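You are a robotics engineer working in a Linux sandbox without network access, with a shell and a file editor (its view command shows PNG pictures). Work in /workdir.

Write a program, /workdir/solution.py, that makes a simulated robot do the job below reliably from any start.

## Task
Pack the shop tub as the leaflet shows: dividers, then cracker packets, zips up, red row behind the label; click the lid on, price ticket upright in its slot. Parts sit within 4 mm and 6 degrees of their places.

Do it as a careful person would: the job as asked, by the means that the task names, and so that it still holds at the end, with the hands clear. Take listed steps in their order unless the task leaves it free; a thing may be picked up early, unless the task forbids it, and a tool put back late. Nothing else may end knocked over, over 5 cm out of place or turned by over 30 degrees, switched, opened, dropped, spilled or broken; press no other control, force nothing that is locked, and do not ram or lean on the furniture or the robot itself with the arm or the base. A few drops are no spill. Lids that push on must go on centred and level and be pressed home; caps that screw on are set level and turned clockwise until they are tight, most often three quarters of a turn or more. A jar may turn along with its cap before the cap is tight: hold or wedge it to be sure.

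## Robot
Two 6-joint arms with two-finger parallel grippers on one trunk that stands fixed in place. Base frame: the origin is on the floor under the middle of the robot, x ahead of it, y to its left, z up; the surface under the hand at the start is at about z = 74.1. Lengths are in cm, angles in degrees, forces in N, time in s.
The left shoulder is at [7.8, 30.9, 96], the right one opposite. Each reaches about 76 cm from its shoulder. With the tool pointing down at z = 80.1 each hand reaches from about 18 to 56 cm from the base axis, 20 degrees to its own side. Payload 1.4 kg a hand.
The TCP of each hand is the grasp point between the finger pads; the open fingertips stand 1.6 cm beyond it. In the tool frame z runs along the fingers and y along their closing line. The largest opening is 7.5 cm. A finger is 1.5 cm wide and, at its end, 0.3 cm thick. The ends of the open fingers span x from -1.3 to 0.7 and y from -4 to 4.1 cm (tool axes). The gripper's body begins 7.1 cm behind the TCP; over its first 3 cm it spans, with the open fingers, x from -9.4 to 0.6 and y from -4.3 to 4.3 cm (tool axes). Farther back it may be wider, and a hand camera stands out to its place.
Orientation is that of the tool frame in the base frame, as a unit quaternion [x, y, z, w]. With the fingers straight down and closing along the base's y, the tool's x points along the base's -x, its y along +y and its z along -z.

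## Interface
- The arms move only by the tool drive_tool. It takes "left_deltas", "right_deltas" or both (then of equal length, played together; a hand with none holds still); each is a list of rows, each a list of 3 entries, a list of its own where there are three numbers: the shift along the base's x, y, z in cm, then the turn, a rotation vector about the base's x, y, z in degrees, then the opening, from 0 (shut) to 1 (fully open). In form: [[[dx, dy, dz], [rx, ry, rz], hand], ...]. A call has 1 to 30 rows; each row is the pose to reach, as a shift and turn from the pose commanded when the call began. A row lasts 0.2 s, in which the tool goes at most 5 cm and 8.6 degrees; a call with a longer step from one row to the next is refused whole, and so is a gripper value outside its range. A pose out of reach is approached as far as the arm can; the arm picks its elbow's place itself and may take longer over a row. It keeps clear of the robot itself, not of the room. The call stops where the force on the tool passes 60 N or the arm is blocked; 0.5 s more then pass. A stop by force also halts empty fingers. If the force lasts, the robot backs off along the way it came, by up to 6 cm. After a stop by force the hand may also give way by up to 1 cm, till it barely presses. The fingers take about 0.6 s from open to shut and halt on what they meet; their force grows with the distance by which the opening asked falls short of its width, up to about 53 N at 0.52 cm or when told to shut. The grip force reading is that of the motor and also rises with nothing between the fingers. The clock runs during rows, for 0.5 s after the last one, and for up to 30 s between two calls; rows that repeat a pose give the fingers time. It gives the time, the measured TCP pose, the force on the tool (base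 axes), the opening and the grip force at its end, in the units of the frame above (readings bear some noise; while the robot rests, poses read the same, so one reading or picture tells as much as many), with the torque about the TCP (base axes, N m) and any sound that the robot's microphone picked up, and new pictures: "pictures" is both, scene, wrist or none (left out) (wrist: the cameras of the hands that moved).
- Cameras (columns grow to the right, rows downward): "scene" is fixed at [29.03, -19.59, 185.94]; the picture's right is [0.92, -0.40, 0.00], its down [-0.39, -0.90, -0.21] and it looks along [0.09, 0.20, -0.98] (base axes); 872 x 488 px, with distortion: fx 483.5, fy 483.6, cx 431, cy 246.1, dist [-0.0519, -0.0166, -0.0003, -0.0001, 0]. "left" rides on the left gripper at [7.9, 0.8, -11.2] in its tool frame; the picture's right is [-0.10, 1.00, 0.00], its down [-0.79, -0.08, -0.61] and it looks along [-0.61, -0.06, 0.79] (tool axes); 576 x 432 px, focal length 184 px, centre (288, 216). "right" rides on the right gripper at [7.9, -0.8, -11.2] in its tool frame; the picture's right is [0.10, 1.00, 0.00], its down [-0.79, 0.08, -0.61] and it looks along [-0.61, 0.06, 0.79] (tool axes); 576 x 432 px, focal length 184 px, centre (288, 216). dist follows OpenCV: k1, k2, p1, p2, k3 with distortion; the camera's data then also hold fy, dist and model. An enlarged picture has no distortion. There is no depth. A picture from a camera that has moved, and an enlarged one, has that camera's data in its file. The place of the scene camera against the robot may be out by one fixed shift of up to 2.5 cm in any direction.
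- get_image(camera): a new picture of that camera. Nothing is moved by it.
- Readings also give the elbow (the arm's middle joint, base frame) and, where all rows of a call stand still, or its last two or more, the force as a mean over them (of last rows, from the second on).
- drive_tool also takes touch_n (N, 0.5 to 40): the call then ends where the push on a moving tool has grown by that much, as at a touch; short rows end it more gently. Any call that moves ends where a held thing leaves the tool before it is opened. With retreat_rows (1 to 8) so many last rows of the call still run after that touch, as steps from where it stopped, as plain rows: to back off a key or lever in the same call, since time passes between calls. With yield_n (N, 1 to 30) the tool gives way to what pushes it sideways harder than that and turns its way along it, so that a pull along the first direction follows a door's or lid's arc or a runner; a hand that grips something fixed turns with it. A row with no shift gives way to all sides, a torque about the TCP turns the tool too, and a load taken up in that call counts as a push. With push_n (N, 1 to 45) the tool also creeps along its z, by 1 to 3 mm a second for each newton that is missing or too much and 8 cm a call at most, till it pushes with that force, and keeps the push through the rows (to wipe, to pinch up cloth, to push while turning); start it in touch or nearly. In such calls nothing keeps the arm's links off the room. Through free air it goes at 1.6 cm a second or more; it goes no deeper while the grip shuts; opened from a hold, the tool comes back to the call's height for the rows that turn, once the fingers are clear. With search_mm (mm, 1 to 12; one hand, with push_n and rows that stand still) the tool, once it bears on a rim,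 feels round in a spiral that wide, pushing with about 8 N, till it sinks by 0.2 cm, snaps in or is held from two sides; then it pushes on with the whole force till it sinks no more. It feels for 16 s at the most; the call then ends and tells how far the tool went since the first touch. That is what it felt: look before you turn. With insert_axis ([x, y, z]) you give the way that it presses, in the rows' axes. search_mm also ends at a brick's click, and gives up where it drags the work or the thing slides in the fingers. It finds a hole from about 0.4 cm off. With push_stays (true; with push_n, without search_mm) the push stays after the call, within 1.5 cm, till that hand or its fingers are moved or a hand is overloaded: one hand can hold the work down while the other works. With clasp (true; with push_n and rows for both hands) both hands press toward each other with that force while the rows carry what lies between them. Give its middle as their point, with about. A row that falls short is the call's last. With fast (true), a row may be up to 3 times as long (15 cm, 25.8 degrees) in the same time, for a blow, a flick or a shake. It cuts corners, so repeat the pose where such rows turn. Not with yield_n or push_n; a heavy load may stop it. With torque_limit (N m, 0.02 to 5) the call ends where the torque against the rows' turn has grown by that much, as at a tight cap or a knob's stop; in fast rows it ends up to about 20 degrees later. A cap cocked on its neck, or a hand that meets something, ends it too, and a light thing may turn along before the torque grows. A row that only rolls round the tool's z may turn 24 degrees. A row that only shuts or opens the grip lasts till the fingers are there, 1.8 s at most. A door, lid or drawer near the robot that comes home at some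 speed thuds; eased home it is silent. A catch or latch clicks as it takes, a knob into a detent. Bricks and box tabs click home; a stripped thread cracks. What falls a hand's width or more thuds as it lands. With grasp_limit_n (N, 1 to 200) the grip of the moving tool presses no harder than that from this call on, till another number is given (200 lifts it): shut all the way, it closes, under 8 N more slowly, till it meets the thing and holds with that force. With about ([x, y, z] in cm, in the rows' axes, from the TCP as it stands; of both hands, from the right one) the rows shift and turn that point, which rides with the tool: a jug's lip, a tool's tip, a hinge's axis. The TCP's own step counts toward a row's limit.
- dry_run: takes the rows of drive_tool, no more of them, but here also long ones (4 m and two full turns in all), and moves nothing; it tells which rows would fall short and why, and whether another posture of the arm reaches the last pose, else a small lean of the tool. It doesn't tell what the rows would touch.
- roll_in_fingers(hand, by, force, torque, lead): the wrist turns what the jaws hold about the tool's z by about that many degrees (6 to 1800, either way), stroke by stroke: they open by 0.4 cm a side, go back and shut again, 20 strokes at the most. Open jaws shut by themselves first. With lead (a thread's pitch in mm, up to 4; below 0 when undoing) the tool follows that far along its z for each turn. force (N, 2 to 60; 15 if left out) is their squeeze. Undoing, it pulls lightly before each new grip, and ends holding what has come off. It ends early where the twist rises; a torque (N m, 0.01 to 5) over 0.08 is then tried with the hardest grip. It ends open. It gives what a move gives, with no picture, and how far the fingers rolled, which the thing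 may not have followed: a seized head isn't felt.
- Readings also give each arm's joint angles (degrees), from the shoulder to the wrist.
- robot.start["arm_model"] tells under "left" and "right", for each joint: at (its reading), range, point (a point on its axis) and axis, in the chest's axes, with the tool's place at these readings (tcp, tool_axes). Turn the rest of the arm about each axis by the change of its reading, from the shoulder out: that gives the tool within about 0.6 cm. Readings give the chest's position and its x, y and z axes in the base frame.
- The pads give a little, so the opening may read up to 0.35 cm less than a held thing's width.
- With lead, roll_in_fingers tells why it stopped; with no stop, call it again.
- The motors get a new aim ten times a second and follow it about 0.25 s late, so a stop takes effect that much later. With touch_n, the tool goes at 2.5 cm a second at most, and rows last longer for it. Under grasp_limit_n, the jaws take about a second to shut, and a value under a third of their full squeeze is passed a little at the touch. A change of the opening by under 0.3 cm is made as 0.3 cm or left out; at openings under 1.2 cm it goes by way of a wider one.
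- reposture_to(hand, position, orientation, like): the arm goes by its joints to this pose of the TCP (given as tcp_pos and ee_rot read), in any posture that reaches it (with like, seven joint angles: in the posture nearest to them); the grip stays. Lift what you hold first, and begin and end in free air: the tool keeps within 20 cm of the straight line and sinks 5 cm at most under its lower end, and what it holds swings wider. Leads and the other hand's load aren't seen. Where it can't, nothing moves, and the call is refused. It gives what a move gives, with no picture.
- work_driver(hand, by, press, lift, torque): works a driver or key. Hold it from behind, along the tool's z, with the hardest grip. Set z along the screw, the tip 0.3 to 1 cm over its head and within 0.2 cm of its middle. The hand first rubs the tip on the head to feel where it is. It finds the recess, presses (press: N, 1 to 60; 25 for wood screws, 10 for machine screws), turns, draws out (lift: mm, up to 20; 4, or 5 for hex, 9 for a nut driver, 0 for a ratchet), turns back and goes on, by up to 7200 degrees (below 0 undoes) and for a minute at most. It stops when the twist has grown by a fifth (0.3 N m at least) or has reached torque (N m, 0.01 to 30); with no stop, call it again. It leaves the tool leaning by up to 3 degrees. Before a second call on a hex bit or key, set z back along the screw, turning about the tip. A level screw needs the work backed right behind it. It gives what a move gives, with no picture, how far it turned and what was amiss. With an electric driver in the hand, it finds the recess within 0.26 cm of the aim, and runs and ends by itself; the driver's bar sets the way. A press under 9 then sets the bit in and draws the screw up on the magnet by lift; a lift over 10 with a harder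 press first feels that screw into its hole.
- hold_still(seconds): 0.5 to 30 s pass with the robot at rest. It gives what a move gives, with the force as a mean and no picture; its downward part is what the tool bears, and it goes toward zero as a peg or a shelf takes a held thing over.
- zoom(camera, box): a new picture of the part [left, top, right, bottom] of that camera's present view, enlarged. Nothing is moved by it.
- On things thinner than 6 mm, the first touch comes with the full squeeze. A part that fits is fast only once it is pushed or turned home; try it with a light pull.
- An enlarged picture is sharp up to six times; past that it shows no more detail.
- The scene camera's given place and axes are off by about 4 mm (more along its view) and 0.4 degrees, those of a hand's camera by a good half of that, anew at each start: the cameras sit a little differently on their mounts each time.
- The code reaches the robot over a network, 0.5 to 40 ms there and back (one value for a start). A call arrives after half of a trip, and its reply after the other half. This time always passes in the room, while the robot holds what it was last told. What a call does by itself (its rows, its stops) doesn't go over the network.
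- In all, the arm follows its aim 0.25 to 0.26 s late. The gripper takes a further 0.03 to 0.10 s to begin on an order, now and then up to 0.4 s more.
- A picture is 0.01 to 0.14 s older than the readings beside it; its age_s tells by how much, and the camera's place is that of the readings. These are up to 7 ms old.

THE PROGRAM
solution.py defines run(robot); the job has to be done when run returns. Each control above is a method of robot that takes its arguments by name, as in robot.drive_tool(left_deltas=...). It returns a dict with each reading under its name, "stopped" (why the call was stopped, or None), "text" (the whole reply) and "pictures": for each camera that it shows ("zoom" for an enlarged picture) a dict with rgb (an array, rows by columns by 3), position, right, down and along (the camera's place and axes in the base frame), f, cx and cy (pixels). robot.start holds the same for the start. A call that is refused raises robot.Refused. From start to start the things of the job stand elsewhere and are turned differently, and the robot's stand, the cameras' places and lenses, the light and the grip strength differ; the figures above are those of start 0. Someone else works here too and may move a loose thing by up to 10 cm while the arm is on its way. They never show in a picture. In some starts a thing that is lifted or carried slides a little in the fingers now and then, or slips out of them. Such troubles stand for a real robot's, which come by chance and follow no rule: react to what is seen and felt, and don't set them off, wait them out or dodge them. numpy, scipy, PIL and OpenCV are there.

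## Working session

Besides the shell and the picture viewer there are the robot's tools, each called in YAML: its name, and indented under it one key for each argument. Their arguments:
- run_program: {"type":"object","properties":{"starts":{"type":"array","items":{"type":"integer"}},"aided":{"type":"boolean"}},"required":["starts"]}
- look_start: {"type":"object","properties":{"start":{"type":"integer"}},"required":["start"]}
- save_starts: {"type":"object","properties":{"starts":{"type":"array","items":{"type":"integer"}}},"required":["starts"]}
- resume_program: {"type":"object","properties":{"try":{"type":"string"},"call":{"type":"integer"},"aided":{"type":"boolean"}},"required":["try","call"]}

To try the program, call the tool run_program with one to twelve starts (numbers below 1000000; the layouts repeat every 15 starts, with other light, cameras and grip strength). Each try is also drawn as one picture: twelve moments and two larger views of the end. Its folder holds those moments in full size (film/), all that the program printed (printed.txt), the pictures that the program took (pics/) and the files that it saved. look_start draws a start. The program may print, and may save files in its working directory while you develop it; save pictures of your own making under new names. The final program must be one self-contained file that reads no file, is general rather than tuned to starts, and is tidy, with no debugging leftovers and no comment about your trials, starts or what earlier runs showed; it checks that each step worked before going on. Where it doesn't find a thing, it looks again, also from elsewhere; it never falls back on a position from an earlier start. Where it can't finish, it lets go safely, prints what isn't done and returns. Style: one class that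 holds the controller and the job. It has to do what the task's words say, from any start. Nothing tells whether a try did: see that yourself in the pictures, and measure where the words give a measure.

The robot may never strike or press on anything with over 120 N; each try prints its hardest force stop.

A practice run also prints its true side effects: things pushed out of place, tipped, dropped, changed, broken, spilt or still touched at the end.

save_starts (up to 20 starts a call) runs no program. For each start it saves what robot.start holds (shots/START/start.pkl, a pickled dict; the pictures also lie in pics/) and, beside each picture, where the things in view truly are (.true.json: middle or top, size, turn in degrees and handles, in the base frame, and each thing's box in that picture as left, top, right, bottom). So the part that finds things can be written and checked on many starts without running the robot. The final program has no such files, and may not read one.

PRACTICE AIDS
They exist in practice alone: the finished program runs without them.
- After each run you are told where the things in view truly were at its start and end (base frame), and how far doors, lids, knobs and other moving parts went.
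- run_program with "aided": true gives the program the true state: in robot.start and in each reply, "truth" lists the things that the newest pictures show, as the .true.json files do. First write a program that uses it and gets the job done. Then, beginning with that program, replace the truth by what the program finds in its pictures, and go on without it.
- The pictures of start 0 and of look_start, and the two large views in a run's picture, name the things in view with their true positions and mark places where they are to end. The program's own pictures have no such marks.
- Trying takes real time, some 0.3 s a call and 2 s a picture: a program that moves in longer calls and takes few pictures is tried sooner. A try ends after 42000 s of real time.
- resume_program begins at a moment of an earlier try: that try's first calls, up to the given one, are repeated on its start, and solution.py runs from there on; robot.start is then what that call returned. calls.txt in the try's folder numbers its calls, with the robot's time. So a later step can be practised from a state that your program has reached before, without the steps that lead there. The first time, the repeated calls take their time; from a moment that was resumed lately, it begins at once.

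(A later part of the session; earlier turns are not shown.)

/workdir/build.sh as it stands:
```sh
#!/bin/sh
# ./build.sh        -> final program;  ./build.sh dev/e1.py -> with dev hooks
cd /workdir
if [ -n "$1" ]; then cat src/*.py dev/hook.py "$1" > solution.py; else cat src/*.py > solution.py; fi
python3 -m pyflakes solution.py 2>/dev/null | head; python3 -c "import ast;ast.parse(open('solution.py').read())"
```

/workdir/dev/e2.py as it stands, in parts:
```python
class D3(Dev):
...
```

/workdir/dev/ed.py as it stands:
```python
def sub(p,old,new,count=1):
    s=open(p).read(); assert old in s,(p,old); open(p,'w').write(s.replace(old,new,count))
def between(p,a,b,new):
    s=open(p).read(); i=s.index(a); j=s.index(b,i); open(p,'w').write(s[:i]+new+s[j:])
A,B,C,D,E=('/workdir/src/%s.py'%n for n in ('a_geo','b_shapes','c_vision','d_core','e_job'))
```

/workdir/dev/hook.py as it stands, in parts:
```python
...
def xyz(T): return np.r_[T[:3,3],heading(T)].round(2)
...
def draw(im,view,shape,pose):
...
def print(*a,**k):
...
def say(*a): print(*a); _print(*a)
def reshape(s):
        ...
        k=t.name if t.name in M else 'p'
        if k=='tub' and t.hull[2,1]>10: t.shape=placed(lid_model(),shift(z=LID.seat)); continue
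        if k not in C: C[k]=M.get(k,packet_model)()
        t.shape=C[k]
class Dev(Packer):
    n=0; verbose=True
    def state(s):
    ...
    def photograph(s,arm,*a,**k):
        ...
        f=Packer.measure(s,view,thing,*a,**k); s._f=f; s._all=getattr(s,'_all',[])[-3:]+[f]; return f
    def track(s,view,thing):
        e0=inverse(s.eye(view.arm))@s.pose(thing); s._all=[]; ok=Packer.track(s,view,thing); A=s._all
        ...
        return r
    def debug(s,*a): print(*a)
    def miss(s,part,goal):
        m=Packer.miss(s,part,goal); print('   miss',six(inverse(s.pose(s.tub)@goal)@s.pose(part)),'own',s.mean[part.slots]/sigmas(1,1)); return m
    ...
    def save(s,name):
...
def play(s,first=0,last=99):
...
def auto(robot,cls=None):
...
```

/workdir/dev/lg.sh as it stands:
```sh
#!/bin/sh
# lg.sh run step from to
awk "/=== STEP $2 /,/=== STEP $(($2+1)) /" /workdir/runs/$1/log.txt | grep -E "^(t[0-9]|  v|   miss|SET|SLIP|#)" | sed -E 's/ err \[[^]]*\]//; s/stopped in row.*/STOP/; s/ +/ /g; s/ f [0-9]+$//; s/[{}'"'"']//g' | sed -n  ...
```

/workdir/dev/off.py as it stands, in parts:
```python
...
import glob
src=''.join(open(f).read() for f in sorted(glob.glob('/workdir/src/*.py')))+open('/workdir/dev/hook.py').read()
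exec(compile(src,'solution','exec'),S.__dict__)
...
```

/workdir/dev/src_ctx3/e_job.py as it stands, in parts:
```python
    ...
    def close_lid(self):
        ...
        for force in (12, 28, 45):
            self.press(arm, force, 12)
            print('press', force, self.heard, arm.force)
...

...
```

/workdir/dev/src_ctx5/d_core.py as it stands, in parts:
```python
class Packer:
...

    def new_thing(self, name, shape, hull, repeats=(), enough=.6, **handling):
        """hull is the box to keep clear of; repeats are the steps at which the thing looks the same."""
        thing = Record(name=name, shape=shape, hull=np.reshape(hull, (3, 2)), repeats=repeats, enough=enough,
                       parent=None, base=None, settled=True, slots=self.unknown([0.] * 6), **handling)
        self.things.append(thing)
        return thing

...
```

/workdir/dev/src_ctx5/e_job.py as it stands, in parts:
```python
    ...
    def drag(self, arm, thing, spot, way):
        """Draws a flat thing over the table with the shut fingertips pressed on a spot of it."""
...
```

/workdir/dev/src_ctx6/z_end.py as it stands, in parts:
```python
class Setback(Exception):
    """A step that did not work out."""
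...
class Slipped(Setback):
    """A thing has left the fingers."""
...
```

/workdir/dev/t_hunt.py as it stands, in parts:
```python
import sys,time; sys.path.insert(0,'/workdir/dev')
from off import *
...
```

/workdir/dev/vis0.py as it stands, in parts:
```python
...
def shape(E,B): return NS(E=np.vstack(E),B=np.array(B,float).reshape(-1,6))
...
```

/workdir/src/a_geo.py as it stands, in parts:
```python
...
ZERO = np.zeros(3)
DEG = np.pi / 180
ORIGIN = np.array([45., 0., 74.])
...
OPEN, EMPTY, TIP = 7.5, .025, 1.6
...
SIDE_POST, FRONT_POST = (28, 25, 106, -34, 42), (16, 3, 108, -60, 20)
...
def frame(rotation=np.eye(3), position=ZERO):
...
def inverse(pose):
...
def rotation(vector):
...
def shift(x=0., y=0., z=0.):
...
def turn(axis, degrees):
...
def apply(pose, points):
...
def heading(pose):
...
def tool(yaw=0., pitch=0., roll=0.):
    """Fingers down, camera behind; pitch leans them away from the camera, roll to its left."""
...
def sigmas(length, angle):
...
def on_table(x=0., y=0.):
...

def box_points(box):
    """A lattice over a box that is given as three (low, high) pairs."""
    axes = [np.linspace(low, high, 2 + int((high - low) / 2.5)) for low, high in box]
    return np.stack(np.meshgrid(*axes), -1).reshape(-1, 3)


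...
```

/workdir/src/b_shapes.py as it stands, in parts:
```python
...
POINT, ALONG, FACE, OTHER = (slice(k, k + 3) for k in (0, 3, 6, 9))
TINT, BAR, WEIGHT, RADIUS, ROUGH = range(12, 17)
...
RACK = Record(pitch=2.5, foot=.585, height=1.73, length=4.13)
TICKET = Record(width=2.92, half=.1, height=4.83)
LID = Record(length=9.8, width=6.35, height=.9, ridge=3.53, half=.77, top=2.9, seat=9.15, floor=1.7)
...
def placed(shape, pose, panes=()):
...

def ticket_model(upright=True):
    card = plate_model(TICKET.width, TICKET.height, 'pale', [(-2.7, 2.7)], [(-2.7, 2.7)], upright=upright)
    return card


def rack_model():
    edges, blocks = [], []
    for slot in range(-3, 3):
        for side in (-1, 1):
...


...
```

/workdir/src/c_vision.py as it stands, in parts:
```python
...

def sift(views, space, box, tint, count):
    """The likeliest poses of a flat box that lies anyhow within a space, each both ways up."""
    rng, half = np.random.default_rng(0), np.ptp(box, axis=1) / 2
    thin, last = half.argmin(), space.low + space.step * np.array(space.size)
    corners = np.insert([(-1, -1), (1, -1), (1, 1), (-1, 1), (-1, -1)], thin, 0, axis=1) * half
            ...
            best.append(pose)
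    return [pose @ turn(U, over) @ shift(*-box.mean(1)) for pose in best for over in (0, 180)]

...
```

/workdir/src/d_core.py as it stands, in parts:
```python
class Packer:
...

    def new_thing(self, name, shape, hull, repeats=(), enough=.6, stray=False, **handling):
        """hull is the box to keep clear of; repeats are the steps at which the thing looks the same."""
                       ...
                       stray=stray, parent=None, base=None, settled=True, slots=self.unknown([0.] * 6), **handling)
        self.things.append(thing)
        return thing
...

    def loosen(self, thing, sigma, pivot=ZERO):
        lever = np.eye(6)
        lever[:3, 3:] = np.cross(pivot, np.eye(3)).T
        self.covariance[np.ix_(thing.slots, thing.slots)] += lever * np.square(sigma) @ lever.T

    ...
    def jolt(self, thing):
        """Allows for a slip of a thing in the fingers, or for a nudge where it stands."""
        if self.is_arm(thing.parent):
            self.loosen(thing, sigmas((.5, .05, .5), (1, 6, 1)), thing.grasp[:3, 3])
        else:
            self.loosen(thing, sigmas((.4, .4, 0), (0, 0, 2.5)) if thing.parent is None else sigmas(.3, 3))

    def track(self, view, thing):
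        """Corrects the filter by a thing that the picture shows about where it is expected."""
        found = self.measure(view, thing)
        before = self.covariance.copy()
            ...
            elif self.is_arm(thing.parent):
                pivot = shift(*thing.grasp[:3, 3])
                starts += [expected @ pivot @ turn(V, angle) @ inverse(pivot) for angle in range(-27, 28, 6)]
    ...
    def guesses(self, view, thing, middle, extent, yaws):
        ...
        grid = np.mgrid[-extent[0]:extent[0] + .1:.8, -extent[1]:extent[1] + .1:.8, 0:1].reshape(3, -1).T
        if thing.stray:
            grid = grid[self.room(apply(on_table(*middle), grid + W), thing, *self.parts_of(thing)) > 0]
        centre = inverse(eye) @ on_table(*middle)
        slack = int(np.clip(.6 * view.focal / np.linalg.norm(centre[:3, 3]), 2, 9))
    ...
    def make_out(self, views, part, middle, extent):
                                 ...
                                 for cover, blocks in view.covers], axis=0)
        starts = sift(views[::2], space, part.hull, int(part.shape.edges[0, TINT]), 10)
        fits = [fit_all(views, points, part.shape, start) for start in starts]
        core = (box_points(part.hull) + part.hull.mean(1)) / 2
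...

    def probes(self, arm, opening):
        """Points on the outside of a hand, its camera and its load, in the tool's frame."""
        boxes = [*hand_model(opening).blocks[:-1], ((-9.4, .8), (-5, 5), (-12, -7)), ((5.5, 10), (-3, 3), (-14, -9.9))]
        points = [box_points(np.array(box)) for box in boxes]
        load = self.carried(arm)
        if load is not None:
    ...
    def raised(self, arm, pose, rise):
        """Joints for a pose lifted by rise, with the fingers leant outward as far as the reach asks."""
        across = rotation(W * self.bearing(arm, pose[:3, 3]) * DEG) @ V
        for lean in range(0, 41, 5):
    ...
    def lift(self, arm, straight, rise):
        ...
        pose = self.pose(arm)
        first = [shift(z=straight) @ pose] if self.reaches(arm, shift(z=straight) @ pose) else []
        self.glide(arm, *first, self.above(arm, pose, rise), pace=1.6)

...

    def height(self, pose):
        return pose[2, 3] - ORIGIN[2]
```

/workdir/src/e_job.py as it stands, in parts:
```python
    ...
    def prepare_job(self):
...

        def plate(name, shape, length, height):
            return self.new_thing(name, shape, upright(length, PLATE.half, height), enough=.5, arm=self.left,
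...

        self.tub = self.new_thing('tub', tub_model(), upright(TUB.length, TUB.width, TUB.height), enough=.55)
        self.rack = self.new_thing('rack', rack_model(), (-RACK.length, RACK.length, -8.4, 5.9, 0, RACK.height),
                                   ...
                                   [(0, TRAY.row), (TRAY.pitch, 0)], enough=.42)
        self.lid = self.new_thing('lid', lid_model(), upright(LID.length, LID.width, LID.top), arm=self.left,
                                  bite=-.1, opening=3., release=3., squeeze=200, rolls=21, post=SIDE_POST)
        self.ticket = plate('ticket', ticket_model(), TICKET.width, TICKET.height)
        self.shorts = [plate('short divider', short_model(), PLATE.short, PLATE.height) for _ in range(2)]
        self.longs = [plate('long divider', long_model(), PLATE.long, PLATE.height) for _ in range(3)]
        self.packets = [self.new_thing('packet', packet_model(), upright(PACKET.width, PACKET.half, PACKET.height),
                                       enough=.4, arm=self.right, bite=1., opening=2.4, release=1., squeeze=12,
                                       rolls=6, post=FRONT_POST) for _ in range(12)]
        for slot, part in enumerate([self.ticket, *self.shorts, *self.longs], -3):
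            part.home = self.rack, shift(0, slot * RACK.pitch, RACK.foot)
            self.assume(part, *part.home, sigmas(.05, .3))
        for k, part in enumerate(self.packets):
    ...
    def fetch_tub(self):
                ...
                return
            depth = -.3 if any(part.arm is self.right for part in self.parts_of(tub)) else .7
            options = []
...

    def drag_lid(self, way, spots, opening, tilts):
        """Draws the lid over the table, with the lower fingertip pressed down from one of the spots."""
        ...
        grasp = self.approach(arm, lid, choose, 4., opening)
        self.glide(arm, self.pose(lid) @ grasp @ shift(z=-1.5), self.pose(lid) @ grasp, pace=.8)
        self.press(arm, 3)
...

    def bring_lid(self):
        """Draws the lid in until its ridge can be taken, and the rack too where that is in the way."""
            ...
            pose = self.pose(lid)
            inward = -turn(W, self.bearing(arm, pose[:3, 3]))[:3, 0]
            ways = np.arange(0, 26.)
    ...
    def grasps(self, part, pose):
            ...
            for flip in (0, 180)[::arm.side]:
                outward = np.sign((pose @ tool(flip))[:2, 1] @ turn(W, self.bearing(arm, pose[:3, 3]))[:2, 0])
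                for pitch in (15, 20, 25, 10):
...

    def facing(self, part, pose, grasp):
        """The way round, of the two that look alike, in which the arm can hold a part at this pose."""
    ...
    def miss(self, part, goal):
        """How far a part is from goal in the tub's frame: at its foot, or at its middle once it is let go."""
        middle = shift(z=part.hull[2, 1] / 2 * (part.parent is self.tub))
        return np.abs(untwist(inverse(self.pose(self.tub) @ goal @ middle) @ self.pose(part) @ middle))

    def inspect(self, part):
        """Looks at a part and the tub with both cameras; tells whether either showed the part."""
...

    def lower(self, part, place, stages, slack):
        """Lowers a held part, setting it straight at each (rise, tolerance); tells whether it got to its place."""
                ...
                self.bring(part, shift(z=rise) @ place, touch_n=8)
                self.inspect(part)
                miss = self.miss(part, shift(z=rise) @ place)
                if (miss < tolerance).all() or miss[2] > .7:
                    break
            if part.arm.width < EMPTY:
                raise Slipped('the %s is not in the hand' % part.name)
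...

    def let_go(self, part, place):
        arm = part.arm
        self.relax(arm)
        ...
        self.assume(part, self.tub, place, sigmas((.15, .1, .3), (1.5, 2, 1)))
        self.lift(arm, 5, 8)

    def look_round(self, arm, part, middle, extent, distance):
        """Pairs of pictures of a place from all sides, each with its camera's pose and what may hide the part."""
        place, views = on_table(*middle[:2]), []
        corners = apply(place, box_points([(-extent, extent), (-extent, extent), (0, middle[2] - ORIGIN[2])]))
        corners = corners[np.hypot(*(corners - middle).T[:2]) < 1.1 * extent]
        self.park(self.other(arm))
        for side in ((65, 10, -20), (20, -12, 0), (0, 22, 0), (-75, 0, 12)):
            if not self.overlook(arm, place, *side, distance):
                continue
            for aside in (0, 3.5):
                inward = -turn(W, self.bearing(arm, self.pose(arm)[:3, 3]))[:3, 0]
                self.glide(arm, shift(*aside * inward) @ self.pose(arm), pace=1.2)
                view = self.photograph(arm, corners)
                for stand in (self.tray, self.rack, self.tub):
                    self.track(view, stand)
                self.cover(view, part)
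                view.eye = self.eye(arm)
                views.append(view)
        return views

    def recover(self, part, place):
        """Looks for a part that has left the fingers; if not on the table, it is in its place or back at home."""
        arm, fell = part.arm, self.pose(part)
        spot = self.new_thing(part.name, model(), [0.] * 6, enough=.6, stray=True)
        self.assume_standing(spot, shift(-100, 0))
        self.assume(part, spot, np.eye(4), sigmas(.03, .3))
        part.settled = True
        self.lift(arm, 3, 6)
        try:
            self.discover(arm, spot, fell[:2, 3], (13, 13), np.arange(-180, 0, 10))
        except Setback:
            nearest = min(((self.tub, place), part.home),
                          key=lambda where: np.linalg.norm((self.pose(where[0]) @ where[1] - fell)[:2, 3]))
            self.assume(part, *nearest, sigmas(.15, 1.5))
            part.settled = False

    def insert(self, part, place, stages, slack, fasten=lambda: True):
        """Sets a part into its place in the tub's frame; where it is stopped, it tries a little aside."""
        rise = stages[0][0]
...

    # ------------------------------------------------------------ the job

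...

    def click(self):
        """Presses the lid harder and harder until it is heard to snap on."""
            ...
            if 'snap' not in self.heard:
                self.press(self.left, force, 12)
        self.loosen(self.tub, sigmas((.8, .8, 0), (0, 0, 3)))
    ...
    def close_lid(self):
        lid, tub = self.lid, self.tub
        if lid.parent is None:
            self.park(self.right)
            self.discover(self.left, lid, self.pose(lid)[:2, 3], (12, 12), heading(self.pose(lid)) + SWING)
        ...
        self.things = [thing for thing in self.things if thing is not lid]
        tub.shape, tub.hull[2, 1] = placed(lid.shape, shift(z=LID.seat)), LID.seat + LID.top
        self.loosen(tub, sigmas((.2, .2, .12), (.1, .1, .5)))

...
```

```bash
cd /workdir && cat > /tmp/p.py <<'E'
import sys; sys.path.insert(0,'/workdir/dev')
from ed import *
sub(A,'''def box_points(box):''','''def box_points(box, spacing=2.5):''')
sub(A,"(high - low) / 2.5","(high - low) / spacing")
between(B,"def ticket_model(","def rack_model",'''def ticket_model(upright=True):
    card = plate_model(TICKET.width, TICKET.height, 'pale', [(-2.7, 2.7)], [(-2.7, 2.7)])
    white, band = (plate_model(TICKET.width, height, tint, [(-2.7, 2.7)], [(-2.7, 2.7)], upright=False)
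                   for height, tint in ((TICKET.band, 'pale'), (TICKET.height - TICKET.band, 'red')))
    return card if upright else joined(white, placed(band, shift(z=TICKET.band)))


''')
sub(B,"half=.1, height=4.83)","height=4.83, band=3.6)")
# core
between(D,"    def new_thing(","        self.things.append(thing)",'''    def new_thing(self, name, shape, hull, repeats=(), enough=.6, **handling):
        """hull is the box to keep clear of; repeats are the steps at which the thing looks the same."""
        thing = Record(name=name, shape=shape, hull=np.reshape(hull, (3, 2)), repeats=repeats, enough=enough,
                       parent=None, base=None, settled=True, fallen=False, slots=self.unknown([0.] * 6), **handling)
''')
between(D,"    def loosen(","        self.covariance[np.ix_",'''    def loosen(self, thing, sigma, about=np.eye(4)):
        """Adds to a thing's uncertainty, along and round the axes of a frame that is given in its own."""
        lever = np.kron(np.eye(2), about[:3, :3])
        lever[:3, 3:] = np.cross(about[:3, 3], about[:3, :3].T).T
''')
between(D,"        if self.is_arm(thing.parent):\n            self.loosen(thing, sigmas((.5","    def track(",'''        if self.is_arm(thing.parent):
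            self.loosen(thing, sigmas((.5, .05, .5), (1 + 5 * thing.fallen, 6, 1)), thing.grasp)
        elif thing.parent is None and not thing.fallen:
            self.loosen(thing, sigmas((.4, .4, 0), (0, 0, 2.5)))
        else:
            self.loosen(thing, sigmas(.3, 3))

''')
sub(D,"pivot = shift(*thing.grasp[:3, 3])","pivot = thing.grasp")
between(D,"        if thing.stray:","        centre = inverse(eye)","")
sub(D,"starts = sift(views[::2], space, part.hull, int(part.shape.edges[0, TINT]), 10)\n        fits = [fit_all(views, points, part.shape, start) for start in starts]","fits = [fit_all(views, points, part.shape, start) for start in sift(views[::2], space, part.shape.edges, 10)]")
sub(C,'''def sift(views, space, box, tint, count):
    """The likeliest poses of a flat box that lies anyhow within a space, each both ways up."""
    rng, half = np.random.default_rng(0), np.ptp(box, axis=1) / 2
''','''def sift(views, space, edges, count):
    """The likeliest poses of a flat thing that lies anyhow within a space, each both ways up."""
    rng, tint = np.random.default_rng(0), int(edges[0, TINT])
    points = edges[edges[:, TINT] == tint, POINT]
    half = np.ptp(points, axis=0) / 2
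''')
sub(C,"shift(*-box.mean(1))","shift(*half - points.max(0))")
between(D,"    def probes(","        load = self.carried(arm)",'''    def probes(self, arm, opening):
        """Points on the outside of a hand, its camera and its load, in the tool's frame."""
        points = [hand_points(opening)]
''')
open(B,'a').write('''

def hand_points(opening, spacing=2.5):
    boxes = [*hand_model(opening).blocks[:-1], ((-9.4, .8), (-5, 5), (-12, -7)), ((5.5, 10), (-3, 3), (-14, -9.9))]
    return np.vstack([box_points(box, spacing) for box in boxes])
''')
sub(D,'''        first = [shift(z=straight) @ pose] if self.reaches(arm, shift(z=straight) @ pose) else []
        self.glide(arm, *first, self.above(arm, pose, rise), pace=1.6)''','''        steps = [shift(z=height) @ pose for height in range(1, straight + 1)]
        self.glide(arm, *[step for step in steps if self.reaches(arm, step)][-1:], self.above(arm, pose, rise), pace=1.6)''')
sub(D,"    def height(self",'''    def outward(self, arm, pose):
        return turn(W, self.bearing(arm, pose[:3, 3]))[:3, 0]

    def height(self''')
sub(D,"across = rotation(W * self.bearing(arm, pose[:3, 3]) * DEG) @ V","across = np.cross(W, self.outward(arm, pose))")
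# job
between(E,"        def plate(name","        self.tub = ",'''        def plate(name, make, length, height):
            return self.new_thing(name, make(), upright(length, PLATE.half, height), enough=.5, arm=self.left,
                                  shapes=(make(), make(False)), wrinkled=False, post=SIDE_POST,
                                  bite=-.3, opening=2.1, release=1.2, squeeze=200, rolls=9)

''')
between(E,"        self.lid = self.new_thing","        for slot, part in",'''        self.lid = self.new_thing('lid', lid_model(), upright(LID.length, LID.width, LID.top), arm=self.left,
                                  shapes=[lid_model()] * 2, wrinkled=False, post=SIDE_POST,
                                  bite=-.1, opening=3., release=3., squeeze=200, rolls=21)
        self.ticket = plate('ticket', ticket_model, TICKET.width, TICKET.height)
        self.shorts = [plate('short divider', short_model, PLATE.short, PLATE.height) for _ in range(2)]
        self.longs = [plate('long divider', long_model, PLATE.long, PLATE.height) for _ in range(3)]
        pillow = packet_model()
        self.packets = [self.new_thing('packet', pillow, upright(PACKET.width, PACKET.half, PACKET.height), enough=.4,
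                                       arm=self.right, shapes=[pillow] * 2, wrinkled=True, post=FRONT_POST,
                                       bite=1., opening=2.4, release=1., squeeze=12, rolls=6) for _ in range(12)]
''')
sub(E,"any(part.arm is self.right for part","any(part.wrinkled for part")
between(E,"        self.glide(arm, self.pose(lid) @ grasp @ shift(z=-1.5)","    def bring_lid",'''        self.assume_standing(lid, self.drag(arm, self.pose(lid) @ grasp, way) @ self.pose(lid), 1.2, 7.)
        self.locate(arm, lid)

''')
sub(E,"    def drag_lid(",'''    def drag(self, arm, spot, way):
        """Presses the fingertip down from a spot and draws it along; returns the shift that it made."""
        self.glide(arm, spot @ shift(z=-1.5), spot, pace=.8)
        self.press(arm, 3)
        start = self.pose(arm)
        self.glide(arm, shift(*way) @ start, pace=.6, wait=1, push_n=3, insert_axis=[0, 0, -1])
        end = self.pose(arm)
        self.glide(arm, end @ shift(z=-1), pace=.6)
        self.lift(arm, 2 + int(8 * (self.room(end[None, :3, 3])[0] < -1)), 7 + 4 * (self.room(end[None, :3, 3])[0] < -1))
        return shift(*(end - start)[:2, 3])

    def drag_lid(''')
sub(E,"inward = -turn(W, self.bearing(arm, pose[:3, 3]))[:3, 0]","inward = -self.outward(arm, pose)")
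sub(E,"outward = np.sign((pose @ tool(flip))[:2, 1] @ turn(W, self.bearing(arm, pose[:3, 3]))[:2, 0])","outward = np.sign((pose @ tool(flip))[:3, 1] @ self.outward(arm, pose))")
between(E,"    def facing(","    def miss(",'''    def facing(self, arm, place, grasp):
        """The way round, of the two that look alike, in which an arm can hold a part at a place in the tub's frame."""
        pose = self.pose(self.tub) @ place
        return next((half for half in (np.eye(4), turn(W, 180)) if self.reaches(arm, pose @ half @ grasp)), None)

    def seize(self, arm, part, grasp, squeeze, widths=(EMPTY, OPEN)):
        """Shuts the fingers on a part; opens them again unless they halt within the widths."""
        opening = arm.width
        self.set_grip(arm, 0, grasp_limit_n=squeeze)
        if not widths[0] < arm.width < widths[1]:
            self.set_grip(arm, opening)
            return False
        part.grasp, part.settled = grasp, False
        self.assume(part, arm, inverse(grasp), np.zeros(6))
        self.loosen(part, sigmas((.3, .05, .25), (4, 4, 1) if part.fallen else (.7, 1.2, .7)), grasp)
        return True

    def take(self, part, hover):
        """Takes a standing part by its top, in a way that lets the arm bring it to hover in the tub's frame."""
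        arm, stand = part.arm, part.parent or part

        def choose():
            for _, grasp, held in self.grasps(part, self.pose(part)):
                if self.facing(arm, shift(0, .7) @ hover, held) is not None:
                    part.grasp = held
                    return inverse(self.pose(stand)) @ self.pose(part) @ grasp
            return None

        self.park(self.other(arm), part.post)
        for _ in range(2):
            grasp = self.approach(arm, stand, choose, 5., 1.5 if stand is self.tub else part.opening)
            part.source = self.pose(part)
            taken = self.descend(arm, self.pose(stand) @ grasp) < .45 and self.seize(arm, part, part.grasp, part.squeeze)
            self.lift(arm, *(10, 11) if stand is self.tub else (3, 7))
            if taken:
                return
        raise Slipped('the %s is not where it stood' % part.name)

''')
between(E,"    def inspect(","    def lower(",'''    def inspect(self, arm, part):
        """Looks at the tub and at a part that the arm is setting into it, with both cameras."""
        for eye in (self.other(arm), arm):
            view = self.photograph(eye, self.extent(self.tub, part), 1.)
            self.track(view, self.tub)
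            if not part.wrinkled or self.height(self.pose(part)) > TUB.height - 1:
                self.track(view, part)

    def bring(self, part, goal, **options):
        return self.glide(part.parent, self.pose(self.tub) @ goal @ inverse(self.in_hand(part)), **options)

    def carry(self, part, hover):
        """Carries a held part to hover in the tub's frame; returns the way round that it faces."""
        arm, tub = part.parent, self.tub
        for _ in range(4):
            self.park(self.other(arm), part.post)
            before, half = self.pose(tub), self.facing(arm, hover, inverse(self.in_hand(part)))
            if half is not None:
                self.travel(arm, before @ hover @ half @ inverse(self.in_hand(part)))
            self.locate(self.other(arm), tub, part)
            if half is not None and np.linalg.norm((self.pose(tub) - before)[:2, 3]) < 1.5:
                return half
            self.fetch_tub()
        raise Setback('the %s could not be brought over the tub' % part.name)

''')
sub(E,"                self.inspect(part)\n                miss =","                self.inspect(part.parent, part)\n                miss =")
sub(E,"part.arm.width < EMPTY","part.parent.width < EMPTY")
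sub(E,"""    def let_go(self, part, place):
        arm = part.arm""","""    def let_go(self, part, place):
        arm = part.parent""")
between(E,"        self.lift(arm, 5, 8)\n","    # ------------------------------------------------------------ the job",'''        self.lift(arm, 5, 8)
        self.inspect(arm, part)

    def insert(self, part, place, stages, slack, fasten=lambda arm: True):
        """Sets a part into its place in the tub's frame; where it is stopped, it tries a little aside."""
        hover = shift(z=stages[0][0] + .5) @ place
        asides = [(0, 0), (0, 0), (.15, 0), (-.15, 0), (0, .15), (0, -.15), (.3, 0), (-.3, 0)]
        for _ in range(8):
            try:
                if part.fallen and self.recover(part, place, hover, slack):
                    return
                if not self.is_arm(part.parent):
                    self.take(part, hover)
                goal = place @ self.carry(part, hover)
                if self.lower(part, goal @ shift(*asides.pop(0)), stages, slack) and fasten(part.parent):
                    self.let_go(part, goal)
                    if (self.miss(part, goal) < slack).all():
                        return
                else:
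                    self.relax(part.parent)
                    self.bring(part, shift(z=stages[0][0]) @ goal)
                    self.jolt(part)
            except Slipped:
                self.lose(part)
        raise Setback('the %s does not go into its place' % part.name)

    # ------------------------------------------------------------ parts that have fallen

    def lose(self, part):
        part.fallen, part.shape, part.source = True, part.shapes[1], self.pose(part)
        self.assume_standing(part, shift(-100, 0))

    def look_round(self, arm, part, middle, extent, distance):
        """Pairs of pictures of a place from all sides, each with its camera's pose and what may hide the part."""
        place, views = shift(middle[0], middle[1] + 1, middle[2] - 3), []
        corners = middle + box_points([(-extent, extent), (-extent, extent), (-3, 3)])
        corners = corners[np.hypot(*(corners - middle).T[:2]) < 1.1 * extent]
        self.park(self.other(arm))
        for yaw, pitch, roll in ((65, 10, -20), (20, -12, 0), (0, 22, 0), (-75, 0, 12)):
            if not self.overlook(arm, place, yaw, pitch, roll, distance):
                continue
            for aside in (0, 3.5):
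                self.glide(arm, shift(*-aside * self.outward(arm, self.pose(arm))) @ self.pose(arm), pace=1.2)
                view = self.photograph(arm, corners)
                for stand in (self.tray, self.rack, self.tub):
                    self.track(view, stand)
                self.cover(view, part)
                view.eye = self.eye(arm)
                views.append(view)
        return views

    def hunt(self, part):
        """Searches for a part round where it was last known, then farther off; a closer look settles each find."""
        last = apply(part.source, part.hull.mean(1))
        for x, y in ((0, 0), (12, 0), (-6, 14), (-6, -14), (14, 20), (14, -20)):
            middle, merit = np.array([last[0] + x, last[1] + y, ORIGIN[2] + 3]), 1.
            for extent, distance in ((15, 34), (part.hull[:, 1].max() - .5, 27)):
                if merit > .55:
                    self.assume_standing(part, shift(-100, 0))
                    arm = part.arm if abs(middle[1]) < 10 else self.left if middle[1] > 0 else self.right
                    found = self.make_out(self.look_round(arm, part, middle, extent, distance), part, middle, extent)
                    middle, merit = apply(found.pose, part.hull.mean(1)), found.merit
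            if merit > .85:
                part.source = found.pose
                return self.assume(part, None, inverse(on_table()) @ found.pose, sigmas(.12, 1.2))
        raise Setback('the %s has fallen and was not found' % part.name)

    def top_grasps(self, part):
        return [shift(z=part.hull[2, 1] + part.bite) @ tool(flip, pitch) for pitch in (15, 25, 5) for flip in (0, 180)]

    def holds(self, part):
        """The ways to take a part that lies anyhow: by its top, by its faces at another side, or by two sides."""
        length, half, height = part.hull[:, 1]
        for pitch, flip, roll in product((15, 25, 5, -8), (0, 180), (0, -10, 10, -20, 20)):
            top = shift(z=height + part.bite)
            yield Record(grasp=top @ tool(flip, pitch, roll), held=top @ tool(flip, pitch), opening=part.opening - .4,
                         widths=(EMPTY, 2 if part is self.lid else .8), squeeze=part.squeeze, top=True, flat=False,
                         cost=abs(roll) / 25 + abs(pitch - 15) / 60)
        if part is self.lid:
            return
        spots = [(u, w, np.sign(u) * 90) for u in (-length, length) for w in (.27 * height, .5 * height)]
        spots += [(u, 0, 180) for u in ((0, 1.5 - length, length - 1.5) if length > 4 else (0,))]
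        for (u, w, angle), flip, pitch in product(spots, (0, 180), range(-45, 46, 15)):
            grasp = shift(u, 0, w) @ turn(V, angle) @ shift(z=-.3) @ tool(flip, pitch)
            yield Record(grasp=grasp, held=grasp, opening=half + 1.8, widths=(max(half - .1, EMPTY), 2 * half + .4),
                         squeeze=part.squeeze, top=False, flat=False, cost=1 + abs(pitch) / 90)
        if length > 4:
            yaw, width, spots = 0, height, [(u, 0, height / 2) for u in (-4.4, 4.4)]
        else:
            yaw, width, spots = 90, 2 * length, [(0, 0, height * share) for share in (.42, .25, .58)]
        rolls = (0, -12, 12) if part.wrinkled else (0,)
        for spot, side, flip, pitch, roll in product(spots, (-90, 90), (0, 180), range(-30, 46, 15), rolls):
            grasp, held = (shift(*spot) @ turn(U, side) @ turn(W, yaw) @ shift(z=-.65 * half) @ tool(flip, pitch, angle)
                           @ shift(z=-TIP) for angle in (roll, roll))
            yield Record(grasp=grasp, held=held, opening=width + 1., widths=(width - .6, width + .5),
                         squeeze=20 if length > 4 else 8, top=False, flat=not part.wrinkled,
                         cost=1.2 + abs(pitch) / 60 + abs(roll) / 30)

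    def takers(self, part, grasp, opening):
        """The grasps on a part's top that keep clear of a hand that holds it elsewhere."""
        giver, taker = apply(grasp, hand_points(opening)), hand_points(part.opening)
        needed = np.where(taker[:, 2] > -2, 1., 2.5)
        return [top for top in self.top_grasps(part) if (cdist(giver, apply(top, taker)) > needed).all()]

    def safest(self, part, holds, suits=lambda arm, hold: True):
        """The arm and the hold that come least near to the other things, and the risk of that."""
        pose, best = self.pose(part), (np.inf, np.inf, None, None)
        for hold, arm in product(sorted(holds, key=lambda hold: hold.cost), self.arms):
            target = pose @ hold.grasp
            if (hold.cost < best[0] and target[2, 2] < -.55 and self.reaches(arm, target, target @ shift(z=-4))
                    and self.reaches(arm, shift(*self.outward(arm, pose) + 2 * W) @ target) and suits(arm, hold)):
                points = apply(target @ shift(z=-.6), hand_points(hold.opening, .5))
                gaps = np.minimum(self.room(points, part, exact=True), points[:, 2] - ORIGIN[2])
                risk = np.maximum(.3 - gaps, 0).sum()
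                if hold.cost + risk < best[0]:
                    best = hold.cost + risk, risk, arm, hold
        return best[1:]

    def nudge(self, part):
        """Draws a fallen part by a fingertip to where the fingers have more room, if there is such a place."""
        pose, way = self.pose(part), ZERO
        points = apply(pose, box_points(part.hull, 1.)) + 3 * W

        def cramp(way):
            far = min(np.hypot(*(points.mean(0) + way - arm.chain.points[0])[:2]) for arm in self.arms) - 45
            return np.square(np.maximum(3 - self.room(points + way, part, exact=True), 0)).mean() + max(far, 0) / 10

        for _ in range(16):
            way = min((way + (x, y, 0) for x, y in product((0, -.5, .5), repeat=2)), key=cramp)
        spots = (box_points(part.hull * [[1], [0], [1]], 2.) + part.hull.mean(1)) / 2
        tips = [Record(grasp=inverse(pose) @ shift(*spot + (part.hull[1, 1] + .6) * W) @ tool(yaw, pitch) @ shift(z=-TIP),
                       opening=0., cost=np.linalg.norm(spot - points.mean(0) + 3 * W - way / 4) / 2 + pitch / 100)
                for spot in apply(pose, np.unique(spots, axis=0)) for yaw in range(-120, 121, 30) for pitch in (5, 30)]
        risk, arm, tip = self.safest(part, tips)
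        if np.linalg.norm(way) < .9 or risk > 1.5:
            return False
        self.close_in(arm, part, tip)
        part.source = self.drag(arm, self.pose(part) @ tip.grasp, way) @ pose
        return True

    def close_in(self, arm, part, hold):
        """Brings a hand to just short of its hold on a fallen part, looking on the way."""
        self.park(self.other(arm))
        self.travel(arm, self.above(arm, self.pose(part) @ hold.grasp @ shift(z=-4), 7), hold.opening)
        for back in (4, 2):
            view = self.photograph(arm, self.extent(part), 5.)
            for thing in (self.tray, self.rack, self.tub, part):
                self.track(view, thing)
            self.glide(arm, self.pose(part) @ hold.grasp @ shift(z=-back), touch_n=10)

    def pick_up(self, arm, part, hold):
        self.close_in(arm, part, hold)
        self.track(self.photograph(arm, self.extent(part)), part)
        target = self.pose(part) @ hold.grasp
        self.glide(arm, target @ shift(z=-1.2), target, touch_n=8, pace=.4)
        if hold.flat and abs(self.pose(part)[2, 1]) > .99:
            self.press(arm, 2, 4)
        if (inverse(target) @ self.pose(arm))[2, 3] > -.6:
            self.seize(arm, part, hold.held, hold.squeeze, hold.widths)
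        self.lift(arm, 10, 11)

    def meeting(self, part, hover):
        """A pose of a held part, and a grasp on its top, at which both arms are most at ease."""
        giver, held = part.parent, inverse(self.in_hand(part))
        taker, options = self.other(giver), []
        grasps = [grasp for grasp in self.takers(part, held, giver.width)
                  if self.facing(taker, shift(0, .7) @ hover, grasp) is not None]

        def ease(arm, pose):
            if apply(pose, (-4.4, 0, -20))[1] * arm.side < 7 or pose[2, 2] > .2:
                return -1
            sets = [self.joints_for(arm, pose @ shift(z=-back)) for back in (0, 8)]
            return min(-1 if joints is None else np.abs(arm.limits.T - joints).min() for joints in sets)

        for matrix in Rotation.from_quat(np.random.default_rng(0).normal(size=(1500, 4))).as_matrix():
            pose = frame(matrix, (44, 0, ORIGIN[2] + 23)) @ shift(*-part.hull.mean(1))
            giving = ease(giver, pose @ held)
            options += [(min(giving, ease(taker, pose @ grasp)), pose, grasp) for grasp in grasps if giving > 0]
        margin, pose, grasp = max(options, key=lambda option: option[0], default=(0, None, None))
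        if margin < 2:
            raise Setback('the %s cannot be passed to the other hand' % part.name)
        return pose, grasp

    def hand_over(self, part, hover):
        """Passes a part to the other hand, which takes it by its top."""
        giver, taker = part.parent, self.other(part.parent)
        for _ in range(4):
            pose, grasp = self.meeting(part, hover)
            self.park(taker)
            self.travel(giver, pose @ inverse(self.in_hand(part)))
            self.travel(taker, self.pose(part) @ grasp @ shift(z=-8), part.opening)
            for back in (5, 2.5, 0):
                for arm in (giver, taker):
                    self.track(self.photograph(arm, self.extent(part)), part)
                self.glide(taker, *(self.pose(part) @ grasp @ shift(z=-depth) for depth in (back + 2, back)), pace=.6)
            taken = self.seize(taker, part, grasp, part.squeeze, (EMPTY, .8))
            if taken:
                self.set_grip(giver, giver.width + 1.2)
            free = giver if taken else taker
            self.glide(free, self.pose(free) @ shift(z=-7), pace=1.)
            if taken:
                return
            self.jolt(part)
        raise Setback('the %s could not be passed to the other hand' % part.name)

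    def recover(self, part, place, hover, slack):
        """Gets a fallen part into a hand by its top; tells whether instead it has fallen into its place."""
        def suits(arm, hold):
            if hold.top:
                return self.facing(arm, shift(0, .7) @ hover, hold.held) is not None
            return self.takers(part, hold.held, hold.opening)

        holds, hold = list(self.holds(part)), Record(top=False)
        for count in range(7):
            if self.is_arm(part.parent):
                if not hold.top:
                    self.hand_over(part, hover)
                part.fallen, part.shape = False, part.shapes[0]
                return False
            self.hunt(part)
            for goal in (place, place @ turn(W, 180)):
                if (self.miss(part, goal) < slack).all() and part is not self.lid:
                    part.fallen, part.shape = False, part.shapes[0]
                    self.assume(part, self.tub, goal, sigmas(.15, 1.5))
                    return True
            risk, arm, hold = self.safest(part, holds, suits)
            if not (risk > 1.5 and count < 4 and self.nudge(part)) and arm is not None:
                hold.cost += .7
                self.pick_up(arm, part, hold)
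        raise Setback('the %s has fallen and could not be picked up' % part.name)

''')
sub(E,"def click(self):","def click(self, arm):"); sub(E,"self.press(self.left, force, 12)","self.press(arm, force, 12)")
sub(E,"if lid.parent is None:\n            self.park(self.right)","if lid.parent is None and not lid.fallen:\n            self.park(self.right)")
sub(E,"        tub.shape, tub.hull[2, 1] = placed(lid.shape, shift(z=LID.seat)), LID.seat + LID.top\n","        tub.shape, tub.hull[2, 1] = placed(lid.shape, shift(z=LID.seat), tub.hull), LID.seat + LID.top\n")
sub(E,"(part.parent is self.tub))","(not self.is_arm(part.parent)))")
H='/workdir/dev/hook.py'
sub(H,"        t.shape=C[k]\n","""        t.shape=C[k]; t.__dict__.setdefault('fallen',False)
        if k in('ticket','short divider','long divider'): t.shapes=C[k],M[k](False); t.shape=t.shapes[t.fallen]
        else: t.shapes=[t.shape]*2
""")
sub(H,"placed(lid_model(),shift(z=LID.seat))","placed(lid_model(),shift(z=LID.seat),[(-TUB.length,TUB.length,-TUB.width,TUB.width,0,TUB.height)])")
sub(H,"    def debug(s,*a)","""    def make_out(s,views,part,middle,extent):
        t=time.time(); b=Packer.make_out(s,views,part,middle,extent); F=s.__dict__.pop('fits',[b,b]); i=[x is b for x in F].index(True); mid=lambda p:apply(p,part.hull.mean(1))
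        print('# made out',part.name,'v',s.n,mid(b.pose).round(1),'yaw %.0f tilt %.0f'%(heading(b.pose),np.degrees(np.arccos(b.pose[2,2]))),'M %.2f flip %.2f next %.2f'%(b.merit,F[i^1].merit,max([x.merit for x in F if np.linalg.norm(mid(x.pose)-mid(b.pose))>2],default=0)),'%.0fs'%(time.time()-t))
        for v in views: draw(v.im,v,part.shape,inverse(v.eye)@b.pose); cv2.imwrite('o%03d.jpg'%v.n,v.im)
        V=[Record(rgb=v.rgb.astype(np.uint8),focal=v.focal,centre=v.centre,covers=v.covers,eye=v.eye) for v in views]
        pickle.dump((s.state(),part,middle,extent,V),open('hunt%03d.pkl'%s.n,'wb')); return b
    def safest(s,part,holds,*a):
        t=time.time(); r=Packer.safest(s,part,holds,*a)
        print('# safest risk %.1f'%r[0],r[1] and (r[1].name,'cost %.2f op %.1f'%(r[2].cost,r[2].opening),r[2].grasp[:3,3].round(1),'z',(s.pose(part)@r[2].grasp)[:3,2].round(2)),'%.0fs'%(time.time()-t)); return r
    def meeting(s,part,hover):
        p,g=Packer.meeting(s,part,hover); a=part.parent
        print('# meeting',s.joints_for(a,p@inverse(s.in_hand(part))).round(),s.joints_for(s.other(a),p@g).round()); return p,g
    def hunt(s,part):
        Packer.hunt(s,part); s.save('hunted%d'%s.robot.calls)
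    def lose(s,part):
        say('SLIP at step',getattr(s,'step',0),part.name,'t',s.now,xyz(s.pose(part))); print(traceback.format_exc()); Packer.lose(s,part); s.save('slip%d'%s.robot.calls)
    def debug(s,*a)""")
E
python3 /tmp/p.py; cat > dev/e1.py <<'E'
def experiment(robot):
    play(Dev(robot))
E
cat dev/drop.py > dev/e2.py; cat >> dev/e2.py <<'E'
def experiment(robot):
    s=auto(robot,D3); first=int(s.resumed[1:])+1
    for k,f in enumerate(FR):
        s.frac=f; play(s,first+k,first+k)
        if any(t.fallen for t in s.things): break
FR=(.4,)
E
./build.sh dev/e2.py
```

```text
(no output)
```

resume_program:
  try: "041_start32"
  call: 196

```text
start 32: the program ran to its end; ended at 682 s after 286 calls; force stops 0; side effects: shop bag red is still touched; picture: runs/047_start32/film.png
truly, at the start (base frame, cm): shop tub middle [53.9, -7.1, 79.5], turned -110.0 degrees; red cracker packet middle [47.9, -34.3, 79.5], turned -65.0 degrees; red cracker packet middle [53.6, -24.0, 79.5], turned -65.0 degrees; red cracker packet middle [46.5, -42.4, 79.5], turned -65.0 degrees; orange cracker packet middle [40.7, -30.2, 79.5], turned -65.0 degrees; orange cracker packet middle [59.4, -36.3, 79.5], turned -65.0 degrees; orange cracker packet middle [52.2, -32.2, 79.5], turned -65.0 degrees; green cracker packet middle [49.3, -26.1, 79.5], turned -65.0 degrees; green cracker packet middle [43.6, -36.3, 79.5], turned -65.0 degrees; green cracker packet middle [55.1, -38.3, 79.5], turned -65.0 degrees; white cracker packet middle [56.5, -30.2, 79.5], turned -65.0 degrees; white cracker packet middle [45.0, -28.1, 79.5], turned -65.0 degrees; white cracker packet middle [50.8, -40.4, 79.5], turned -65.0 degrees; short divider middle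 [48.8, 22.9, 78.0], turned -97.0 degrees; short divider middle [51.2, 22.6, 78.0], turned -97.0 degrees; long divider middle [53.7, 22.3, 78.0], turned -97.0 degrees
truly, at the end (base frame, cm): shop tub middle [37.3, -1.2, 79.5], turned -91.0 degrees; red cracker packet middle [47.9, -34.3, 79.5], turned -65.0 degrees; red cracker packet middle [53.6, -24.0, 79.5], turned -65.0 degrees; red cracker packet middle [33.0, -7.4, 89.4], turned 90.0 degrees; orange cracker packet middle [40.5, -30.7, 79.5], turned -65.0 degrees; orange cracker packet middle [59.4, -36.3, 79.5], turned -65.0 degrees; orange cracker packet middle [52.2, -32.2, 79.5], turned -65.0 degrees; green cracker packet middle [49.3, -26.1, 79.5], turned -65.0 degrees; green cracker packet middle [43.6, -36.3, 79.5], turned -65.0 degrees; green cracker packet middle [55.1, -38.3, 79.5], turned -65.0 degrees; white cracker packet middle [56.5, -30.2, 79.5], turned -65.0 degrees; white cracker packet middle [45.0, -28.1, 79.5], turned -65.0 degrees; white cracker packet middle [50.8, -40.4, 79.5], turned -65.0 degrees; short divider middle [37.3, -4.3, 77.8], turned -1.0 degrees; short divider middle [37.3, 1.8, 77.8], turned -1.0 degrees; long divider middle [40.2, -1.3, 77.8], turned -91.0 degrees
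resume (np.float64(0.18999999999999917), '041_start32', 's06')
SLIP at step 7 red packet t 312.6 [ 41.99 -23.11  87.67  12.45]
SETBACK step 7 Setback('the red packet does not go into its place')
SETBACK step 7 Setback('the red packet does not go into its place')
SETBACK step 7 Setback('the red packet does not go into its place')
GAVE UP at 7 red packet
done t 682 pics 228
real 531 s
```

```bash
cd /workdir && sh dev/lg.sh 047_start32 7 | grep -v "track \(tray\|rack\|tub\)" | awk '/# made/{c++} c>=1' | awk 'NR==1||NR>13' | head -70
```

```text
# made out red packet v 96 [ 33.7 -21. 75.1] yaw -108 tilt 91 M 1.70 flip 1.46 next 0.00 27s
# made out red packet v 104 [ 33.8 -21. 75. ] yaw 72 tilt 90 M 1.57 flip 1.38 next 0.00 23s
 miss [ 14.87 5.21 0.75 -19.29 -118.56 117.96] own [0. 0. 0. 0. 0. 0.]
 miss [-14.87 -5.21 0.75 -89.52 14.56 -12.97] own [0. 0. 0. 0. 0. 0.]
# safest risk 0.0 (right, cost 1.20 op 6.4, array([ 0. , -0.9, 4.9]), z, array([-0. , -0.02, -1. ])) 0s
t424.4 r [ 32.97 -20.69 87.02] w 6.55 F [-1.2 -1. -0.2] 
 v105 r track red packet ok sc 0.91 n 82 sur 0.1 d [-0. -0.03 0.03 -0.29 -0.13 0.09]
t428.4 r [ 33.08 -20.67 79.96] w 6.55 F [ 0.1 -0.8 0.5] touch_n: 10 
 v106 r JOLT tray ok sc 1.00 n 9 sur 0.1 d [-0.13 -0. -0.02 -0.02 0.02 -0.49]
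 v106 r track red packet ok sc 0.91 n 81 sur 0.8 d [ 0.06 0.06 -0.04 -0.15 -0.02 -0.04]
t430.9 r [ 33.08 -20.72 77.95] w 6.55 F [0.1 0.1 1.3] touch_n: 10 
 v107 r track red packet ok sc 0.87 n 78 sur 0.6 d [ 0.05 0.05 -0.02 -0.05 0.02 -0.05]
t433.0 r [ 33.13 -20.79 75.89] w 6.55 F [-0.8 -0.1 0. ] touch_n: 8 
t435.1 r [ 33.17 -20.8 75.85] w 4.88 F [-0.3 0.5 0.8] grasp_limit_n: 8 
t437.2 r [ 33.13 -20.7 86.72] w 4.88 F [-0.4 -0.4 -0.6] 
# meeting [25. 24. 89. 40. 60. 88.] [ 29. -4. 135. -23. 80. 49.]
t443.9 r [43.52 -0.23 98.11] w 4.88 F [ 0.7 -1. 0.6] 
t449.0 l [ 35.09 8.21 101.96] w 2.38 F [ 0.6 -1. 0.3] 
 v108 r JOLT red packet ok sc 0.74 n 50 sur 1.0 d [-0.08 0.2 -0.18 -2.7 0.23 1.03]
 v109 l JOLT red packet ok sc 0.53 n 27 sur 0.9 d [ 0.28 -0. 0.28 2.41 -0.38 -2.84]
t451.9 l [ 37.32 6.61 100.82] w 2.38 F [-0.8 1.3 -0.3] 
 v110 r JOLT red packet ok sc 0.77 n 52 sur 0.5 d [-0.06 -0.1 -0.22 -2.49 0.08 1.88]
 v111 l track red packet FAIL sc 0.34 n 18 sur 0.2 d [-0.04 -0.08 0.02 0.59 -0.09 -0.25]
t454.8 l [39.46 5.3 99.56] w 2.38 F [-0.7 0.7 -0.9] 
 v112 r track red packet ok sc 0.77 n 51 sur 0.0 d [-0. 0.01 -0.01 -0.13 0.03 -0.02]
 v113 l JOLT red packet ok sc 0.45 n 20 sur 0.3 d [ 0.07 0.01 0.12 2.51 -0.15 -1.27]
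t457.6 l [41.21 3.6 99.26] w 2.38 F [-0.6 0.7 -0.4] 
t460.1 l [41.31 3.62 99.34] w 0.04 F [0.1 1. 0.2] grasp_limit_n: 12 
t461.2 r [43.57 -0.21 98.19] w 6.36 F [-0.4 0.3 0.1] 
t463.2 r [ 42.66 -4.49 103.44] w 6.36 F [ 0.4 0.4 -0.5] 
t468.2 r [ 16. -3.04 107.95] w 1.17 F [-0.2 -0.4 -0.6] 
t475.4 l [32.78 -7.52 94.51] w 0.04 F [ 1.9 -2.1 0.5] 
 v114 r track red packet ok sc 0.76 n 62 sur 0.5 d [-0.2 0.1 0.05 0.36 -0.14 0. ]
t477.4 l [32.79 -7.46 93.84] w 0.04 F [ 0.9 -0.9 0.1] touch_n: 8 
 v115 r track red packet ok sc 0.78 n 64 sur 0.1 d [ 0. 0. 0.01 -0.07 -0.01 -0.11]
 v116 l track red packet ok sc 0.74 n 35 sur 0.1 d [-0.01 0.01 -0.02 0.03 0.02 0.04]
 miss [-0.15 0.07 -0.13 -0.02 -0.03 -0.13] own [-0.19 0.04 0.08 0.19 -0.23 -0.02]
t480.4 l [32.81 -7.59 92.69] w 0.04 F [ 0.7 -0.6 -0.6] touch_n: 8 
 v117 r track red packet ok sc 0.79 n 65 sur 0.3 d [-0. 0.03 0.04 0. -0.05 -0.06]
 v118 l track red packet ok sc 0.76 n 36 sur 0.0 d [-0. 0. -0.01 0.01 0. 0.02]
 miss [-0.1 0.09 2.96 -0.11 0.01 -0.19] own [-0.2 0.04 0.09 0.13 -0.31 -0.08]
t483.0 l [32.77 -7.7 93.93] w 0.04 F [-1. 1.5 -0.7] 
t484.4 l [32.73 -7.67 96.02] w 0.04 F [ 0.2 0. -0.4] 
 v119 r track red packet ok sc 0.78 n 64 sur 0.1 d [ 0.1 -0.04 0.03 -0.18 -0.09 -0.14]
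t486.9 l [32.65 -7.57 93.61] w 0.04 F [ 0.9 -0.3 1. ] touch_n: 8 
 v120 r track red packet ok sc 0.79 n 65 sur 0.3 d [-0.09 0.01 -0.01 -0. 0.07 -0.03]
 v121 l track red packet ok sc 0.82 n 38 sur 0.1 d [-0.01 0.02 -0.02 0.05 0.02 -0.02]
 miss [-0.17 -0.07 -0.27 0.05 0.36 -0.1 ] own [-0.19 0.03 0.13 0.01 -0.36 -0.24]
t490.4 l [32.7 -7.6 91.66] w 0.04 F [ 0.7 -0.5 -0.6] touch_n: 8 
 miss [-0.14 -0.05 1.96 -0.09 0.34 -0.18] own [-0.2 0.03 0.14 -0. -0.38 -0.26]
t492.1 l [32.85 -7.69 93.9 ] w 0.04 F [-1.9 2.1 -0.7] 
t493.9 l [32.71 -7.7 94.17] w 0.04 F [ 1.7 -2. 1.2] 
 v124 r track red packet ok sc 0.78 n 64 sur 0.0 d [ 0.02 0.01 -0.06 0.04 0.03 -0.06]
t495.8 l [32.76 -7.84 94.02] w 0.04 F [-0.4 0.7 -1.5] touch_n: 8 
 v125 r track red packet ok sc 0.79 n 65 sur 0.6 d [-0.02 0.03 0.04 0.03 -0.01 0. ]
 v126 l track red packet ok sc 0.78 n 37 sur 0.0 d [ 0. 0. 0. 0.02 -0. 0. ]
 miss [ 0.02 0.05 0.19 0.12 -0.15 0.1 ] own [-0.18 0.03 0.1 0.03 -0.39 -0.33]
t498.6 l [32.72 -7.84 93.19] w 0.04 F [-0.1 -0.1 -0.5] touch_n: 8 
 v127 r track red packet ok sc 0.80 n 66 sur 0.1 d [ 0.01 -0.01 -0.02 -0.04 -0.03 -0.06]
 v128 l track red packet ok sc 0.75 n 35 sur 0.0 d [-0. 0. -0.01 -0. 0.01 0.04]
 miss [ 0.02 -0.02 3.45 0.06 -0.02 0.06] own [-0.2 0.03 0.1 0. -0.42 -0.34]
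t501.2 l [32.85 -7.73 93.78] w 0.04 F [ 0.4 -1.4 0.5] 
t503.1 l [32.6 -7.64 94.42] w 0.04 F [ 2.4 -2.9 1.1] 
 v129 r track red packet ok sc 0.79 n 65 sur 0.0 d [ 0.03 -0.03 -0.06 -0.11 -0.03 -0.03]
t505.3 l [32.72 -7.51 93.78] w 0.04 F [-1.1 1.4 -1.1] touch_n: 8 
 v130 r track red packet ok sc 0.80 n 66 sur 1.0 d [ 0.08 -0.05 -0.05 -0.09 -0.04 -0.08]
 v131 l track red packet ok sc 0.83 n 39 sur 0.0 d [ 0. 0. 0. 0.01 -0. 0.04]
 miss [ 0.1 -0.13 -0.09 0.07 -0.21 -0.3 ] own [-0.23 0.02 0.02 -0.08 -0.36 -0.35]
t508.9 l [32.67 -7.58 91.55] w 0.04 F [ 0.2 -1. -0.2] touch_n: 8 
 miss [ 0.06 -0.12 1.76 -0.08 -0.21 -0.02] own [-0.23 0.02 0.03 -0.08 -0.38 -0.35]
```

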